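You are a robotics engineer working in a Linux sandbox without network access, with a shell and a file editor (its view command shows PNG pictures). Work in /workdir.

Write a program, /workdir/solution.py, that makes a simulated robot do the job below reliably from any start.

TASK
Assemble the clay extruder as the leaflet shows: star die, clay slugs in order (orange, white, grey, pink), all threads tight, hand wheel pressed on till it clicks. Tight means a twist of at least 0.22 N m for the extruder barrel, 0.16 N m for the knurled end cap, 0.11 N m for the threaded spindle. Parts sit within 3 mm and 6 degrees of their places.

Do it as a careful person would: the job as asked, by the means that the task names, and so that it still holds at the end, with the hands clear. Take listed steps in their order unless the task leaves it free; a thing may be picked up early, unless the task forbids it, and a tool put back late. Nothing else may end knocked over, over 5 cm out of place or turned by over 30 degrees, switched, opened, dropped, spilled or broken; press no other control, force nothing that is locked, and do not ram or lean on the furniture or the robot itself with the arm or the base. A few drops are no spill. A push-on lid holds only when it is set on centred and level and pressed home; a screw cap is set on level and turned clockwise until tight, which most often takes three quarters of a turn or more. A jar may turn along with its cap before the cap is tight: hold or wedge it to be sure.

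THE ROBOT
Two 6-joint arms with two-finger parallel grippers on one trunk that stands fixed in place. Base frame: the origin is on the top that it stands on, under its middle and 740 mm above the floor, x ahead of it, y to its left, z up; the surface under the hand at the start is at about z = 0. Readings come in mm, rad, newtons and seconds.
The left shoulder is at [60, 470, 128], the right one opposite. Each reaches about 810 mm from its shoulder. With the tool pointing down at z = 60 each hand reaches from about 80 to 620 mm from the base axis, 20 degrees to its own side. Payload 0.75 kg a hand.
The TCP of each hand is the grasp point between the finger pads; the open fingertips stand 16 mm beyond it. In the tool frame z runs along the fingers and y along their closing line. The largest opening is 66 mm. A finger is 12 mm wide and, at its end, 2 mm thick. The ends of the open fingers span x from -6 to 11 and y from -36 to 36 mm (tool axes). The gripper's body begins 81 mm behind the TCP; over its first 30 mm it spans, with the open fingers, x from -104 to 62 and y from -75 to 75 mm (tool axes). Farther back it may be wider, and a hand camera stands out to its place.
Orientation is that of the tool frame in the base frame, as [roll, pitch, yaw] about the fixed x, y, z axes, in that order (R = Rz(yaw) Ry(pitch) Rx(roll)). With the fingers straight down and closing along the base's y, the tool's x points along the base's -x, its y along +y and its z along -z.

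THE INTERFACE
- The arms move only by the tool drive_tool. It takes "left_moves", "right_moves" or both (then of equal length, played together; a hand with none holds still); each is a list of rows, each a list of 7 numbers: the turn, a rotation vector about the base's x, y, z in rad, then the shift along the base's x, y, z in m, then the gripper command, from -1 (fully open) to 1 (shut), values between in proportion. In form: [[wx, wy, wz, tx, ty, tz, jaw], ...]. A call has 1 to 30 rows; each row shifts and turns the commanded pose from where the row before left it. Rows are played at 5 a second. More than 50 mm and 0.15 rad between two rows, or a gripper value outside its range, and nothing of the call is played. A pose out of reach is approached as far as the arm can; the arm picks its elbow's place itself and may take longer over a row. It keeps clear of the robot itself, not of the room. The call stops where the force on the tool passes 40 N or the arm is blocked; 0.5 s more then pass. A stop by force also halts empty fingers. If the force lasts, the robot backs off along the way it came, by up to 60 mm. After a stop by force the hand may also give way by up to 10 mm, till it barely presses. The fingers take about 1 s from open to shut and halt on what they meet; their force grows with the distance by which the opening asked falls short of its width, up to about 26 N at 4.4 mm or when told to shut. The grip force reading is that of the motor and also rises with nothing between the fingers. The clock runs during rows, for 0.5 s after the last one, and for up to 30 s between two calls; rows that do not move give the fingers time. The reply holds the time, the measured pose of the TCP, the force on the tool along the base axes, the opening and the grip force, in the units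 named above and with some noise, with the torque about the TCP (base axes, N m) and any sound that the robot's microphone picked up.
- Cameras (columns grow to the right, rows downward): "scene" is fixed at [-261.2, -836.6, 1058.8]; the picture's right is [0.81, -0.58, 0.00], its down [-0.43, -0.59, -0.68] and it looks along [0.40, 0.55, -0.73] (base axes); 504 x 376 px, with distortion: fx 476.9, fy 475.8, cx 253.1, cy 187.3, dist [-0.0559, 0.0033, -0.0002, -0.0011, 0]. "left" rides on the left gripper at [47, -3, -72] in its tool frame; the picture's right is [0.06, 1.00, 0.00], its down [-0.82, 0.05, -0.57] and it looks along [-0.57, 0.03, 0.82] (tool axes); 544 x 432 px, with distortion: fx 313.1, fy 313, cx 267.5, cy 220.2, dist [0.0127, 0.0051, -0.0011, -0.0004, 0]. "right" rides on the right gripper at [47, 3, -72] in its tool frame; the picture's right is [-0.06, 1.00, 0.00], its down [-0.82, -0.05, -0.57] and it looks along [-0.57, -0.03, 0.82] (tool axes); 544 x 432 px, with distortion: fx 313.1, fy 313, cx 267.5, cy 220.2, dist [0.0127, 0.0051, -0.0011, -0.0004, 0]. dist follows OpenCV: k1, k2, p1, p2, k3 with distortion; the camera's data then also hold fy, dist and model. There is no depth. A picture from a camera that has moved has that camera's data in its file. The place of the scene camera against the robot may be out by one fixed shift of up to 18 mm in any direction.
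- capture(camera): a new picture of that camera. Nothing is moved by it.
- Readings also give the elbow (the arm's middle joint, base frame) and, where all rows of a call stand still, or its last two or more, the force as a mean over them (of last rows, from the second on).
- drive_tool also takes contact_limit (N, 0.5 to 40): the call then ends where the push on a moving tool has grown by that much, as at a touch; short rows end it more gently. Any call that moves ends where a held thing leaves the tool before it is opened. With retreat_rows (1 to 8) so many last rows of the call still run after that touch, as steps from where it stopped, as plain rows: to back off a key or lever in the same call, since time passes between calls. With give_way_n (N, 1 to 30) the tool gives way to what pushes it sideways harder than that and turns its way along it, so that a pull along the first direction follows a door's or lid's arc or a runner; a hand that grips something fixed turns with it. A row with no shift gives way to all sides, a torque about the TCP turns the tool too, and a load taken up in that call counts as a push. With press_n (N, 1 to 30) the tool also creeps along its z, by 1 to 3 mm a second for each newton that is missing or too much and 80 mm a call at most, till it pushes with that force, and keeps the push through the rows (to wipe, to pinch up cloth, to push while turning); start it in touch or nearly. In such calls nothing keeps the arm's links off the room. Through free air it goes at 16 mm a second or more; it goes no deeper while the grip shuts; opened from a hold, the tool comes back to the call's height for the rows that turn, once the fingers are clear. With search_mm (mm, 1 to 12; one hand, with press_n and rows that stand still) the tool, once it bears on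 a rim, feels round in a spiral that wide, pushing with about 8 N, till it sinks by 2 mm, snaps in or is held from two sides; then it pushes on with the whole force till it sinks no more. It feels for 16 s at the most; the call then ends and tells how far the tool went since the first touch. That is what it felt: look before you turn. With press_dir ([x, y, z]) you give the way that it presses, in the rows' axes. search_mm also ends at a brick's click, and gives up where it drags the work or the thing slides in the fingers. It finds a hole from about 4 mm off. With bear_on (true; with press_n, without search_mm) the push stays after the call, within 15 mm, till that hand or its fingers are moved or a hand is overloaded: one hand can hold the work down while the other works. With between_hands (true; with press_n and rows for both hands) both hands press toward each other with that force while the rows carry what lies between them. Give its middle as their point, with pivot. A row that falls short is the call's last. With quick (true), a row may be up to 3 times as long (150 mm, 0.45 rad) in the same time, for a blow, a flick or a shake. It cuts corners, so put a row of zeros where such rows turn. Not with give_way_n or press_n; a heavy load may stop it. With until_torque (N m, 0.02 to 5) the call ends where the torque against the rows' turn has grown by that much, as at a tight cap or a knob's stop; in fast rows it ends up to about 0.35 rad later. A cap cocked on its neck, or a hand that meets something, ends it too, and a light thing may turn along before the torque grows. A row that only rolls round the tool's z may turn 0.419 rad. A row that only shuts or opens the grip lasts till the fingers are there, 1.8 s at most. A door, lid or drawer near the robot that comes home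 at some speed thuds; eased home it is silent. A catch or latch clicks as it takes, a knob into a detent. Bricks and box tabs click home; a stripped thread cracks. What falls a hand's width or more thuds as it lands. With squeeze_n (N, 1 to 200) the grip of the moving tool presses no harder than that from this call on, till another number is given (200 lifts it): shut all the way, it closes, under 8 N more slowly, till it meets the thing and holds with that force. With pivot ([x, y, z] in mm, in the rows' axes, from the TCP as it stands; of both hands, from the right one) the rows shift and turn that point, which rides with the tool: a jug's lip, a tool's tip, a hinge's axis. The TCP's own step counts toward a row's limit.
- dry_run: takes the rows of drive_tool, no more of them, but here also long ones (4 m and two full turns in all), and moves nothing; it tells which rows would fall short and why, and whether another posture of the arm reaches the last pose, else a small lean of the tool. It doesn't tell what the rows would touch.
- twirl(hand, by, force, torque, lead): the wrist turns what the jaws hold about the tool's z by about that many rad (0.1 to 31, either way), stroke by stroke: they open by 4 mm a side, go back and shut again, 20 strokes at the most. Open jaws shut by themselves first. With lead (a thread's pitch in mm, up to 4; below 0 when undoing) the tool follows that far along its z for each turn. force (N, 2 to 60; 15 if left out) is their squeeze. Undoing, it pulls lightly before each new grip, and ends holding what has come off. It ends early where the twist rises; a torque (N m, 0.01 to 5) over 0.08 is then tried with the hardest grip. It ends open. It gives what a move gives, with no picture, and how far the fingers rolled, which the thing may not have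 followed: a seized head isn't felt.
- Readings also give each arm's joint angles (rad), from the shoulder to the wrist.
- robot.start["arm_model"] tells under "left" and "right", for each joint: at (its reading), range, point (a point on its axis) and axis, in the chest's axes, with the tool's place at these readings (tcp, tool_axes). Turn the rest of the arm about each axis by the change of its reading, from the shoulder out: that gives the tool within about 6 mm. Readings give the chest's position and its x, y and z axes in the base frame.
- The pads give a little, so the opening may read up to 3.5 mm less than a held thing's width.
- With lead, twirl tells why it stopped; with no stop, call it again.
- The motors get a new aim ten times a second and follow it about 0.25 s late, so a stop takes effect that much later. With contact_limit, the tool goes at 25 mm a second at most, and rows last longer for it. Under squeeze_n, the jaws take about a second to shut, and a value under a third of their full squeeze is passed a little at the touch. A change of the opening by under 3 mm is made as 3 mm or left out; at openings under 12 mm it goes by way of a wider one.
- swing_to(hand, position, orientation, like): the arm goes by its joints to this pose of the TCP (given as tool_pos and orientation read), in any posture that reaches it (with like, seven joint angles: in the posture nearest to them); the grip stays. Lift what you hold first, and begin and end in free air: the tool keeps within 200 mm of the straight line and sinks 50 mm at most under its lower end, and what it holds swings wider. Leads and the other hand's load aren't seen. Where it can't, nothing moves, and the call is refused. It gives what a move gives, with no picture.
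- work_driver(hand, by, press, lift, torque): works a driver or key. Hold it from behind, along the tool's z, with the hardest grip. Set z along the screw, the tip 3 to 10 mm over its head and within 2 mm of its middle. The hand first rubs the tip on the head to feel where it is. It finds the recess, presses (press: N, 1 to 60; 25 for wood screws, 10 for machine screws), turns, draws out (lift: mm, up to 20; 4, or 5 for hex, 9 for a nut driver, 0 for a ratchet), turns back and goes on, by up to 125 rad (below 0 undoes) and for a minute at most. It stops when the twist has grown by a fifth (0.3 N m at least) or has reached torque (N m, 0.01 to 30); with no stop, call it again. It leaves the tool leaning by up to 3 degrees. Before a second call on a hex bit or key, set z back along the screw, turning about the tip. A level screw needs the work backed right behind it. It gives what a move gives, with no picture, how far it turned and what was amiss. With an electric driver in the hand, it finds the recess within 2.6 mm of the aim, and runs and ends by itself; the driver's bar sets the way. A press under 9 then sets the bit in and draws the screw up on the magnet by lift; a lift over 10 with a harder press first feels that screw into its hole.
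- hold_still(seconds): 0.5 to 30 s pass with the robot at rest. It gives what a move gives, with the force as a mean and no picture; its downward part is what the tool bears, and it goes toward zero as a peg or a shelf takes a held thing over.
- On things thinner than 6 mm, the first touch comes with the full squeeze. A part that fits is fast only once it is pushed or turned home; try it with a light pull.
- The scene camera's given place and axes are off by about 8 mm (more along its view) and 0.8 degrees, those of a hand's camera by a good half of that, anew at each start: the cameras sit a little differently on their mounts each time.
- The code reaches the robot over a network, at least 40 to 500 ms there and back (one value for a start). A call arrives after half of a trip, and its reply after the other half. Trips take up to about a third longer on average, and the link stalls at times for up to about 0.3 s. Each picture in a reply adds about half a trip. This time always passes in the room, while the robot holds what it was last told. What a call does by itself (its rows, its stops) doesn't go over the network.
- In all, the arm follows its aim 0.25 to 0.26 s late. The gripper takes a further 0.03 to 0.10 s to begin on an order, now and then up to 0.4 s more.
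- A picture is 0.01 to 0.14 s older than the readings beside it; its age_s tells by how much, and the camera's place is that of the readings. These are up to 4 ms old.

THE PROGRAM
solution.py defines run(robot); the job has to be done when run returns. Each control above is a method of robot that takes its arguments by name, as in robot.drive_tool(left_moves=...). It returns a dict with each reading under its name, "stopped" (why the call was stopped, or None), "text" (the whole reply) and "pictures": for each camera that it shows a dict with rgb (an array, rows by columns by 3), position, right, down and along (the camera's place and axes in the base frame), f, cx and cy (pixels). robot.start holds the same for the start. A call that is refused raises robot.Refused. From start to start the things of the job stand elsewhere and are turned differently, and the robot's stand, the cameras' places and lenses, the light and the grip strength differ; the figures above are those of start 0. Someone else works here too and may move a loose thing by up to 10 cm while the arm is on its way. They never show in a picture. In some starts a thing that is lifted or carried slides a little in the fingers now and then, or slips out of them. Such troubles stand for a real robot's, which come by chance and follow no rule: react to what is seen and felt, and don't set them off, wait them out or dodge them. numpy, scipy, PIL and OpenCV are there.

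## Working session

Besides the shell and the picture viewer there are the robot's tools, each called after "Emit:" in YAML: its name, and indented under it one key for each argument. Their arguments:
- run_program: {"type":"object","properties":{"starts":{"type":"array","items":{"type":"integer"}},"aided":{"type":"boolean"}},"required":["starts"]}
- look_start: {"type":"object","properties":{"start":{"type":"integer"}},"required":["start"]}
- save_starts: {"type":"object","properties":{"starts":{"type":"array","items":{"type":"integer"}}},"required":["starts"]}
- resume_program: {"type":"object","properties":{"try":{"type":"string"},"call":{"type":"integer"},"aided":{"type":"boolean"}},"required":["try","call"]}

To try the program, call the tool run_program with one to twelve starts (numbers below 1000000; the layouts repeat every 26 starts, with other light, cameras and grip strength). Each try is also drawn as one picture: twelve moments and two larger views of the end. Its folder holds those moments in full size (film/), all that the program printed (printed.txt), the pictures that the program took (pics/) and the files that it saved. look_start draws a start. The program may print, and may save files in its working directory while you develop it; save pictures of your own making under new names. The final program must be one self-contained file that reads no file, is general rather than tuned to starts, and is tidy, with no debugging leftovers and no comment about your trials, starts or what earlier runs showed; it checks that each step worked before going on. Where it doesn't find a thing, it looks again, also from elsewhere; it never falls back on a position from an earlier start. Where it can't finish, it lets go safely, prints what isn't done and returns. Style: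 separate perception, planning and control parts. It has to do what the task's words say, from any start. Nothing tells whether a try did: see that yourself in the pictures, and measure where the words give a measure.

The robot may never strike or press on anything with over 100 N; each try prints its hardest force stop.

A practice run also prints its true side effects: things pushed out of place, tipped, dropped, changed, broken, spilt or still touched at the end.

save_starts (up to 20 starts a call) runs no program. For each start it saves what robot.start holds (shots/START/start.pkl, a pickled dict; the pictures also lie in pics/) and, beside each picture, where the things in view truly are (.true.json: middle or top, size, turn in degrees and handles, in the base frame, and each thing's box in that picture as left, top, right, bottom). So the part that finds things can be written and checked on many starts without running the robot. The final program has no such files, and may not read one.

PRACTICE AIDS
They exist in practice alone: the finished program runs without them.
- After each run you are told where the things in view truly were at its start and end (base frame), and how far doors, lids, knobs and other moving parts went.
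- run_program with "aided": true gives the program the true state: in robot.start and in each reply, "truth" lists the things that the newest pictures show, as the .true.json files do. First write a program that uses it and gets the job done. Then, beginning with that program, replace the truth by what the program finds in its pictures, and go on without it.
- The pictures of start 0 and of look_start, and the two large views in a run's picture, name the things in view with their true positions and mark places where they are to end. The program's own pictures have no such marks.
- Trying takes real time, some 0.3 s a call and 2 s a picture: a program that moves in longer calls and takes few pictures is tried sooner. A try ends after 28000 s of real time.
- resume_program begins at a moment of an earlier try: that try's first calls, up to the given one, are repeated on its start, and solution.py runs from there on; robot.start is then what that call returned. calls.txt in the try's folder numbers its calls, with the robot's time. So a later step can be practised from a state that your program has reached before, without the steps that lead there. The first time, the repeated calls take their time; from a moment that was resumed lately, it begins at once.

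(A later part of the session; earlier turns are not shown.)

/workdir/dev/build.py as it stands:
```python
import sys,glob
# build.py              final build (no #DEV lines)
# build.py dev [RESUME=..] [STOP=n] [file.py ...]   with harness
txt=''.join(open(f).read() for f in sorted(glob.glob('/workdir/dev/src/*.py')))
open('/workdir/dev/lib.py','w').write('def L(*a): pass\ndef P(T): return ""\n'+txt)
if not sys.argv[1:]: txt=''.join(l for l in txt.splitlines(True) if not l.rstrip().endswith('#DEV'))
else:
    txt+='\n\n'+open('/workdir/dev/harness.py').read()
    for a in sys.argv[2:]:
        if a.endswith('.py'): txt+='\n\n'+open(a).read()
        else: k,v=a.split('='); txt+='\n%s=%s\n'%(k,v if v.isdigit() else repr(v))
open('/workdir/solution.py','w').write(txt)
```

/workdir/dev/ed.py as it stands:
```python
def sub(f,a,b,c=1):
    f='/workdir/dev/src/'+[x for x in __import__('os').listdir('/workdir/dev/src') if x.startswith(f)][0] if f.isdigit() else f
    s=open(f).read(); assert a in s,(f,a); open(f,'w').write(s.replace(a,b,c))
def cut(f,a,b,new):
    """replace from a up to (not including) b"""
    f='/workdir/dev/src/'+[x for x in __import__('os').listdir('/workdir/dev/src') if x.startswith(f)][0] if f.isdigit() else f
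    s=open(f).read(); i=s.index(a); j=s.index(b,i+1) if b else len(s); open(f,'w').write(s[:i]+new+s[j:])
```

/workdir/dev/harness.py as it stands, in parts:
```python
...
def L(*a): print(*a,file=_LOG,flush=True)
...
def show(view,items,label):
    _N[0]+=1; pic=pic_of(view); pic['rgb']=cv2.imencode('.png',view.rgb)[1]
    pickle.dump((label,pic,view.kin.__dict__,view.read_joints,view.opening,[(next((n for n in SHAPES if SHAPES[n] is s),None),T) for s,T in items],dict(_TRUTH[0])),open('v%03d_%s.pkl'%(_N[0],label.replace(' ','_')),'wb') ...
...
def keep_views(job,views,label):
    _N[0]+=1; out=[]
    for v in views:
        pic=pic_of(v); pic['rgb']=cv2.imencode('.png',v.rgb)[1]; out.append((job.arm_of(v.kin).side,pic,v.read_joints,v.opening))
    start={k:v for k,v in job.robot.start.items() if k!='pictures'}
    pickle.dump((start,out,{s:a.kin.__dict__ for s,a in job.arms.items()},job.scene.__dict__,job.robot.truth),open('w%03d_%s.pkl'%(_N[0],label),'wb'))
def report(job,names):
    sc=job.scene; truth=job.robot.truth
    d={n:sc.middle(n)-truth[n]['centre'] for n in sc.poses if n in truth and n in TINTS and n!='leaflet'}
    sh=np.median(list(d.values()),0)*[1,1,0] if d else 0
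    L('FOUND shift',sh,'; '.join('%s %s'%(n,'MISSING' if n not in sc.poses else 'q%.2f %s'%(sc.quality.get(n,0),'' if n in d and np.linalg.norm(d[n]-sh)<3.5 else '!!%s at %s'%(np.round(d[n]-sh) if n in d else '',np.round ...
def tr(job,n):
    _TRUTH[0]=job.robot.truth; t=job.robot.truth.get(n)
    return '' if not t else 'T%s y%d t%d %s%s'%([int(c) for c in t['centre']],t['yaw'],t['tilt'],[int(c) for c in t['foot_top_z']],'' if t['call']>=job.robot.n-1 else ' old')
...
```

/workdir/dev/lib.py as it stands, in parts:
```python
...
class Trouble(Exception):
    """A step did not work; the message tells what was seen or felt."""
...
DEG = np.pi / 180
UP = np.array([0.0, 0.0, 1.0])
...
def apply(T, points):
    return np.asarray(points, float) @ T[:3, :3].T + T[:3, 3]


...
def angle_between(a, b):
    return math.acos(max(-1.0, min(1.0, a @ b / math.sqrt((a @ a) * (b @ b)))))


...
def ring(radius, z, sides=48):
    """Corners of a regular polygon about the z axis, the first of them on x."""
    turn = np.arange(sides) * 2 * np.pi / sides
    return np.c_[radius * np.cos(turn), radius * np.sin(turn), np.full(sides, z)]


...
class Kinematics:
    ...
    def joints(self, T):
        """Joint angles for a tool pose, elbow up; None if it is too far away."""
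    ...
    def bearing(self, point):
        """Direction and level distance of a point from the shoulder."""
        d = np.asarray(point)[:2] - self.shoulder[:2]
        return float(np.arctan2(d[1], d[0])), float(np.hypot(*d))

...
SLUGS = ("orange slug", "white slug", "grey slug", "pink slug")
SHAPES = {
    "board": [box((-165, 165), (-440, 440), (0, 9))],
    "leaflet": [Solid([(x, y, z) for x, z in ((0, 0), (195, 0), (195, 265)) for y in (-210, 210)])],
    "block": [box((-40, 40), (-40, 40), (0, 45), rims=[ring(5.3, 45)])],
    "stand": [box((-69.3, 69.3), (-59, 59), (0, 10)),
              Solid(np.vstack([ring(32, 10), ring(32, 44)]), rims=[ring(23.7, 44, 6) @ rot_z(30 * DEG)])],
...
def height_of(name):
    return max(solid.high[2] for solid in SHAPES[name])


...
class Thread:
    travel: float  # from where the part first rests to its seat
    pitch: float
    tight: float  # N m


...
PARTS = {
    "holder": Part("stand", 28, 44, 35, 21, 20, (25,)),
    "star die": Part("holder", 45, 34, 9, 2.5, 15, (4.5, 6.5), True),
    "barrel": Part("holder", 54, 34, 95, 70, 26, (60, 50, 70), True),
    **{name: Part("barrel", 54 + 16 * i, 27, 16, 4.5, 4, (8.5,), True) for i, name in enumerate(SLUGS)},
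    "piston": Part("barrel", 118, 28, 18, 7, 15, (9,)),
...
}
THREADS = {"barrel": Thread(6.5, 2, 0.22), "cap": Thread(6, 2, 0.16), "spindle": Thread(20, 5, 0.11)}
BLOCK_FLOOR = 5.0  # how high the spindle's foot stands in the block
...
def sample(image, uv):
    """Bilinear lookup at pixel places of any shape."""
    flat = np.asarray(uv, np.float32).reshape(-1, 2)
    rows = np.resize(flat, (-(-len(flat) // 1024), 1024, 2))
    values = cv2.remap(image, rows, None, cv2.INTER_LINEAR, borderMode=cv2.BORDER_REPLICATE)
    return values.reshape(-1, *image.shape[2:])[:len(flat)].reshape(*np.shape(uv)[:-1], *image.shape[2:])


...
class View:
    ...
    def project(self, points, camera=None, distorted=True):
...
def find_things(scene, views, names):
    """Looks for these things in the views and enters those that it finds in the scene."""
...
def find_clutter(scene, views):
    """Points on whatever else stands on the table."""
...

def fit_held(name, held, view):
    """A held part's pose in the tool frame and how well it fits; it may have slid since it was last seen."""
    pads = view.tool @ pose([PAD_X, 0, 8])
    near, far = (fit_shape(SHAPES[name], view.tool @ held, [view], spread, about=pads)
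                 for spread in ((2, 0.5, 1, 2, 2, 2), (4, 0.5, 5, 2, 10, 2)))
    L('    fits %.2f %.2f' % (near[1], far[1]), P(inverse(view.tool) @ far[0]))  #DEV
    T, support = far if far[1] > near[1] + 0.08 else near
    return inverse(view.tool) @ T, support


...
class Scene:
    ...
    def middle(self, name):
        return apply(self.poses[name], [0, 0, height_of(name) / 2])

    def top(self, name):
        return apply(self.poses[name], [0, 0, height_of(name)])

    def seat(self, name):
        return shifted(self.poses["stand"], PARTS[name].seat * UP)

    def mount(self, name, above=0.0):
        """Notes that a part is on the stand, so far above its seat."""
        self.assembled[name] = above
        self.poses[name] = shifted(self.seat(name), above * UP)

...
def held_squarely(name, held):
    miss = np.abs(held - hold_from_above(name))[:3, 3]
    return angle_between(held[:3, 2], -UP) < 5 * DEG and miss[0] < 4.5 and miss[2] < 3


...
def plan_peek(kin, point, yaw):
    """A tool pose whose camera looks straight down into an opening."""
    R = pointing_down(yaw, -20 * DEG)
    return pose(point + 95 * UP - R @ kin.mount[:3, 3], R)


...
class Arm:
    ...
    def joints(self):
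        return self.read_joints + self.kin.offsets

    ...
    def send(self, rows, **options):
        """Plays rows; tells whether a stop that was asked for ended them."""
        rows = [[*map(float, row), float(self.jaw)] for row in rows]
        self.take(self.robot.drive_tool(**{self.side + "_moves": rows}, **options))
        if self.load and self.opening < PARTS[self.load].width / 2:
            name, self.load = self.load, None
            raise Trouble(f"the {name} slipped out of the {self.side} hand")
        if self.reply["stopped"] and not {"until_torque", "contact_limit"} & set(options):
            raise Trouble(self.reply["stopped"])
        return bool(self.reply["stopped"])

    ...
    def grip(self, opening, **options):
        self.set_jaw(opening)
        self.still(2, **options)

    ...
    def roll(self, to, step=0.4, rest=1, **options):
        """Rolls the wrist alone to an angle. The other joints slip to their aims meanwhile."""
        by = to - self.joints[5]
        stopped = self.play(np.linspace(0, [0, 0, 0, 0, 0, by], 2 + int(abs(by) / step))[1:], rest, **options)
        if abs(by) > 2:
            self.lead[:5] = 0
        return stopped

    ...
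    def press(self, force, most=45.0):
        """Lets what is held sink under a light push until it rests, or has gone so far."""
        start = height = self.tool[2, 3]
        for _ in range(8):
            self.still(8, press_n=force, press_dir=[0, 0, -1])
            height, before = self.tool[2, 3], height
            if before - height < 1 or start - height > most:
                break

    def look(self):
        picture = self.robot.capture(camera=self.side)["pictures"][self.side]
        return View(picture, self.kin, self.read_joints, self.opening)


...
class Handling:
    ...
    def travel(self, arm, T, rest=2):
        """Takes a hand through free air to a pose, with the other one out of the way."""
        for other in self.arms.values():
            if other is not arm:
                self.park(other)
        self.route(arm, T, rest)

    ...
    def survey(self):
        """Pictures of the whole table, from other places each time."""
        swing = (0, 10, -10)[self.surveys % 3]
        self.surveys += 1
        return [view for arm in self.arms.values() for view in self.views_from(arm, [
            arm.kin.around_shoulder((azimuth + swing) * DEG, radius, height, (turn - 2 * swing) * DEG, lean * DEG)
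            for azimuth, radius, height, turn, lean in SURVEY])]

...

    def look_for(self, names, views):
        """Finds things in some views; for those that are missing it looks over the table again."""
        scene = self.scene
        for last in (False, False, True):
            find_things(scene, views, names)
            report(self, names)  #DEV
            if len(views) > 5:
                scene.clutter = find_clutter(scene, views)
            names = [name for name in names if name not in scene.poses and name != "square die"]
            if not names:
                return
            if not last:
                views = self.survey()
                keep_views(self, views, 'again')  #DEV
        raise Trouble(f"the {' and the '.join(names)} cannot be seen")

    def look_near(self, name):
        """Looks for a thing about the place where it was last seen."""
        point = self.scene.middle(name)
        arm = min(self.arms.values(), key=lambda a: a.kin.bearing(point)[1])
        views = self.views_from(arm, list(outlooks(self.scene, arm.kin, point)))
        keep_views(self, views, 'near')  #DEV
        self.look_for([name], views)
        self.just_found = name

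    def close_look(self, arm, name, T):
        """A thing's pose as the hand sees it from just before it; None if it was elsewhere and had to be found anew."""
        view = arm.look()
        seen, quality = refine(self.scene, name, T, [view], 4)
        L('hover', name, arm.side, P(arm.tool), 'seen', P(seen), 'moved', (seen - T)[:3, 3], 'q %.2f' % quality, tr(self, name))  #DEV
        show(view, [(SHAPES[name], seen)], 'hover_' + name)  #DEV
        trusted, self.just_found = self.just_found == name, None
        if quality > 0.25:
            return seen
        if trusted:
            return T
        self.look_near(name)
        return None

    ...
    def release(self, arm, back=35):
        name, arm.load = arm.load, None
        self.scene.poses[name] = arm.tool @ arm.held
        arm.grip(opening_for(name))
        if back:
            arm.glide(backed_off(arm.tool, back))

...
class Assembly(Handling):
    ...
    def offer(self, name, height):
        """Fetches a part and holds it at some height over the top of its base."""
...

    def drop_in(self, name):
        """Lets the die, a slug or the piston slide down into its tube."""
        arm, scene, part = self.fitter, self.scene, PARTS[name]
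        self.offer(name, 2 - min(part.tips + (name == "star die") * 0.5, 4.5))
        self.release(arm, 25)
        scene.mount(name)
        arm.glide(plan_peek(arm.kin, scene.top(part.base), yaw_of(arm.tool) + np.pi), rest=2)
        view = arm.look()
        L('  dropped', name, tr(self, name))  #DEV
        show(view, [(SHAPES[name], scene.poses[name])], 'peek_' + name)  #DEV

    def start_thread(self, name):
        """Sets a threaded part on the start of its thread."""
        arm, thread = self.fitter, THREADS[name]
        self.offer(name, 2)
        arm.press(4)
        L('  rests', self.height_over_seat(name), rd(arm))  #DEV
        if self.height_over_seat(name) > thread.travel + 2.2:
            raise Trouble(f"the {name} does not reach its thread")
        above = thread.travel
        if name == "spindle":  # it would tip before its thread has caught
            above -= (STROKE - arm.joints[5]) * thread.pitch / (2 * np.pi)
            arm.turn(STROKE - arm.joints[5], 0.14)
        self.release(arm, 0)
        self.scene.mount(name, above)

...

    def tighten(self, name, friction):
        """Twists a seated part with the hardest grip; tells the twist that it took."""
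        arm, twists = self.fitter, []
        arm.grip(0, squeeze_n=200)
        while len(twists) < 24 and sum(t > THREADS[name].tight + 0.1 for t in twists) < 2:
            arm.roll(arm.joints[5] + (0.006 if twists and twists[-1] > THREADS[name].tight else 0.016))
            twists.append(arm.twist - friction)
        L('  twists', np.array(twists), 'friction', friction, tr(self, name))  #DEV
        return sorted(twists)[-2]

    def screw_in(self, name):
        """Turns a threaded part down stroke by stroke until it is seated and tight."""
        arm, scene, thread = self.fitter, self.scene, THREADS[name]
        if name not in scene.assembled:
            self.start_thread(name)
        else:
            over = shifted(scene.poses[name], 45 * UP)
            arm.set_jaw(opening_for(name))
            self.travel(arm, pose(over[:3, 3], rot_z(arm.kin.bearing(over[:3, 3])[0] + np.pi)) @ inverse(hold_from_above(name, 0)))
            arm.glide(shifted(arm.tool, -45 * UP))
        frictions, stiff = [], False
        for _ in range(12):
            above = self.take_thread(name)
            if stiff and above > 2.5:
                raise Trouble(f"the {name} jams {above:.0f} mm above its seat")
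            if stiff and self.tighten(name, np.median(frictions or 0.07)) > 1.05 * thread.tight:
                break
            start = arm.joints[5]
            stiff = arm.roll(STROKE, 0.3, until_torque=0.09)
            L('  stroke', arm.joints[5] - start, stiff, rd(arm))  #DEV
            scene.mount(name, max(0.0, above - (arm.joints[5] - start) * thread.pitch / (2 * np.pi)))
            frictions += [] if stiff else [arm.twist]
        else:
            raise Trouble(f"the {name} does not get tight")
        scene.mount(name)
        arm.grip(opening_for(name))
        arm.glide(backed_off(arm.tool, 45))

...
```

```bash
cd /workdir/dev; python3 - <<'EOF'
from ed import *
sub('55','def fit_held(','''def height_in_tube(scene, name, view):
    """How far above its seat a part lies in its tube, by the size of the dark gap about its face; None if not seen."""
    logs, radius = np.log(view.smooth.max(2) + 10), SHAPES[name][0].high[0] - (2.2 if name in SLUGS else 0.4)
    offsets = np.array(list(itertools.product(*[np.arange(-2, 2.1, 0.5)] * 2, np.arange(-24, 24.1))))
    faces = apply(scene.seat(name), height_of(name) * UP) + offsets[:, None]
    inner, gap, outer = (sample(logs, view.project(faces + ring(radius + r, 0, 24))) for r in (-1.2, 0.6, 2.6))
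    clarity = (np.clip(inner - gap, -0.5, 0.5) + 0.5 * np.clip(outer - gap, -0.5, 0.3)).mean(1)
    L('  in tube', name, offsets[clarity.argmax()], '%.2f' % clarity.max())  #DEV
    return offsets[clarity.argmax(), 2] if clarity.max() > 0.12 else None


def fit_held(''')
sub('30','''    tight: float  # N m
''','''    tight: float  # the twist that it must take, in N m
    firm: float  # a twist that it takes only at the very end of its thread
''')
sub('30','THREADS = {"barrel": Thread(6.5, 2, 0.22), "cap": Thread(6, 2, 0.16), "spindle": Thread(20, 5, 0.11)}','THREADS = {"barrel": Thread(6.5, 2, 0.22, 0.36), "cap": Thread(6, 2, 0.16, 0.34), "spindle": Thread(20, 5, 0.11, 0.22)}')
cut('90','    def tighten(self','    def screw_in','''    def tighten(self, name, friction):
        """Twists a seated part with the hardest grip until it is firm or the fingers slip; tells the twist that it took."""
        arm, twists, most = self.fitter, [], 0.0
        arm.grip(0, squeeze_n=200)
        while len(twists) < 24 and most < THREADS[name].firm:
            arm.roll(arm.joints[5] + 0.035, rest=2)
            twists.append(arm.twist - friction)
            most = max(most, np.median([0, 0, *twists][-3:]))
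        L('  twists', np.array(twists), 'friction %.2f most %.2f' % (friction, most), tr(self, name))  #DEV
        return most

''')
cut('90','    def drop_in(self','    def start_thread','''    def peek(self, name):
        """Looks down a part's tube: how far above its seat the part lies in it, or None."""
        arm, scene = self.fitter, self.scene
        mouth = scene.top(PARTS[name].base)
        self.travel(arm, plan_peek(arm.kin, mouth, arm.kin.bearing(mouth)[0]))
        view = arm.look()
        L('  peek', name, tr(self, name))  #DEV
        show(view, [(SHAPES[name], scene.seat(name))], 'peek_' + name)  #DEV
        return height_in_tube(scene, name, view)

    def drop_in(self, name):
        """Lets the die, a slug or the piston slide down into its tube; one that was lost may be in there already."""
        if name in self.scene.poses:
            self.offer(name, 2 - min(PARTS[name].tips + 0.5, 4.5))
            self.release(self.fitter, 25)
            del self.scene.poses[name]
        above = self.peek(name)
        if above is None or above < -10:
            raise Trouble(f"the {name} is not seen in the {PARTS[name].base}")
        if above > 8:
            L('HIGH', name, above)  #DEV
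        self.scene.mount(name)

''')
sub('70','''        if self.load and self.opening < PARTS[self.load].width / 2:''','''        if self.load and (self.opening < PARTS[self.load].width / 2 or "left the tool" in str(self.reply["stopped"])):''')
cut('80','    def look_for(self','    def look_near','''    def look_for(self, names, views):
        """Finds things in some views; for those that are missing it looks over the table again."""
        scene = self.scene
        for surveys_left in (2, 1, 0):
            find_things(scene, views, names)
            report(self, names)  #DEV
            if len(views) > 5:
                scene.clutter = find_clutter(scene, views)
            names = [name for name in names if name not in scene.poses and name != "square die"]
            if not names or not surveys_left:
                break
            if len(views) > 5:
                scene.ruled_out = []
            views = self.survey()
            keep_views(self, views, 'again')  #DEV
        if set(names) - set(PARTS):
            raise Trouble(f"the {' and the '.join(names)} cannot be seen")

''')
sub('80','''        if quality > 0.25:
            return seen
        if trusted:
            return T
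''','''        if quality > 0.3:
            return seen
        if trusted and quality > 0.12:
            return T
        if trusted:
            self.scene.ruled_out.append((name, self.scene.middle(name)))
''')
sub('80','''        for _ in range(8):
            grasp = ready_grasp''','''        for _ in range(8):
            if name not in self.scene.poses:
                raise Trouble(f"the {name} cannot be seen")
            grasp = ready_grasp''')
sub('60','''    return angle_between(held[:3, 2], -UP) < 5 * DEG and miss[0] < 4.5 and miss[2] < 3''','''    return angle_between(held[:3, 2], -UP) < 6 * DEG and miss[0] < 4.5 and miss[2] < 3''')
EOF
grep -n "def dev_end" -A3 harness.py; python3 build.py dev
```

```text
49:def dev_end(job):
50-    L('END',{n:(t['centre'],t['tilt']) for n,t in job.robot.truth.items() if n in PARTS},'t',job.fitter.reply.get('time_s'))
51-def P(T): return '%s tilt %.1f yaw %.1f'%(np.round(T[:3,3],1),np.degrees(min(tilt_of(T),np.pi-tilt_of(T))),np.degrees(yaw_of(T)))
52-_N=[0]
```

```bash
cd /workdir/dev; cat > sm.py <<'EOF'
import sys,glob,re,ast,os
import numpy as np
for d in sorted((d for a in sys.argv[1:] for d in glob.glob('/workdir/runs/%s*'%a)),key=lambda d:(d[:17],int(d.split('start')[1]))):
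    if not os.path.exists(d+'/log.txt'): continue
    t=open(d+'/log.txt').read(); ls=t.splitlines()
    done=[l for l in ls if l.startswith('DONE')]
    ck=[l for l in ls if l.startswith('CHECKPOINT')]
    print(d[14:],'done',len(done),'t',ck[-1].split()[5] if ck else '', 'relay',t.count('\nrelay'),'setdown',t.count('\nset down'),'slide',t.count('\nslide'),'surv',len(glob.glob(d+'/w*again.pkl')),'near',len(glob.glob(d+'/w*near.pkl')),
      'tw',' '.join(re.findall(r'most (\S+)',t)),'tube',' '.join('%d/%s'%(float(a),b[1:]) for a,b in re.findall(r'in tube [a-z ]+\[.* +(\S+?) *\] (\S+)',t)),'wheel',' '.join(x.split()[-1] for x in re.findall(r'gauge wheel \[(.*?) *\]',t)))
    for l in ls:
        if l.startswith('TROUBLE') or l.startswith('HIGH') or 'TRUTH MOVED' in l or ('HEARD' in l and 'snap' not in l): print('     ',re.sub(r'\.0\b','',l.strip())[:170])
    p=open(d+'/printed.txt').read().strip().splitlines() if os.path.exists(d+'/printed.txt') else []
    if p and 'assembled' not in p[-1]: print('   =>',p[-1][:110])
EOF
python3 sm.py 036; free -m
```

```text
036_start0 done 13 t 1941.9 relay 13 setdown 29 slide 0 surv 2 near 1 tw  tube  wheel 0.55
      TRUTH MOVED star die [302, -148, 76] 0 -> [301, -148, 59] 0 calls 174 175
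      TRUTH MOVED orange slug [309, -150, 162] 167 -> [300, -148, 71] 180 calls 360 361
      TRUTH MOVED white slug [300, -146, 162] 1 -> [300, -146, 87] 1 calls 451 452
      TRUTH MOVED grey slug [303, -144, 160] 3 -> [298, -145, 104] 3 calls 518 519
      TRUTH MOVED pink slug [301, -145, 161] 2 -> [298, -145, 120] 2 calls 564 565
      TROUBLE put the piston in the piston has slid in the fingers
      TRUTH MOVED piston [301, -147, 164] 5 -> [301, -148, 136] 0 calls 762 763
      TROUBLE screw the cap tight the cap has slid in the fingers
036_start9 done 4 t 527.0 relay 9 setdown 5 slide 2 surv 6 near 4 tw  tube  wheel 
      TRUTH MOVED barrel [429, -23, 26] 90 -> [412, -33, 26] 90 calls 40 41
      TRUTH MOVED barrel [412, -33, 26] 90 -> [408, -35, 26] 90 calls 41 42
      TRUTH MOVED stand [300, -4, 31] 0 -> [297, -29, 31] 0 calls 56 57
      TRUTH MOVED stand [297, -29, 31] 0 -> [301, -52, 31] 0 calls 57 58
      TRUTH MOVED stand [301, -52, 31] 0 -> [308, -80, 31] 0 calls 58 59
      TRUTH MOVED stand [308, -80, 31] 0 -> [314, -107, 31] 0 calls 59 60
      TRUTH MOVED stand [314, -107, 31] 0 -> [315, -121, 31] 0 calls 60 61
      TROUBLE put the star die in stopped in row 6 (right hand): the held thing left the tool; the commanded pose is now the measured one
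      TROUBLE put the star die in the star die slipped out of the right hand
      TRUTH MOVED star die [315, -121, 76] 1 -> [314, -121, 59] 0 calls 256 257
      TROUBLE screw the barrel tight something holds the right hand 35 mm off its place
      TROUBLE screw the barrel tight the fingers closed to 49 mm, which is not the width of the barrel
      TROUBLE screw the barrel tight no hand can take the barrel where it lies
      TROUBLE screw the barrel tight the fingers closed to 49 mm, which is not the width of the barrel
   => Not done: screw the barrel tight; put the orange slug in; put the white slug in; put the grey slug in; put the
               total        used        free      shared  buff/cache   available
Mem:            3984         341        3555          13         313        3643
Swap:              0           0           0
```

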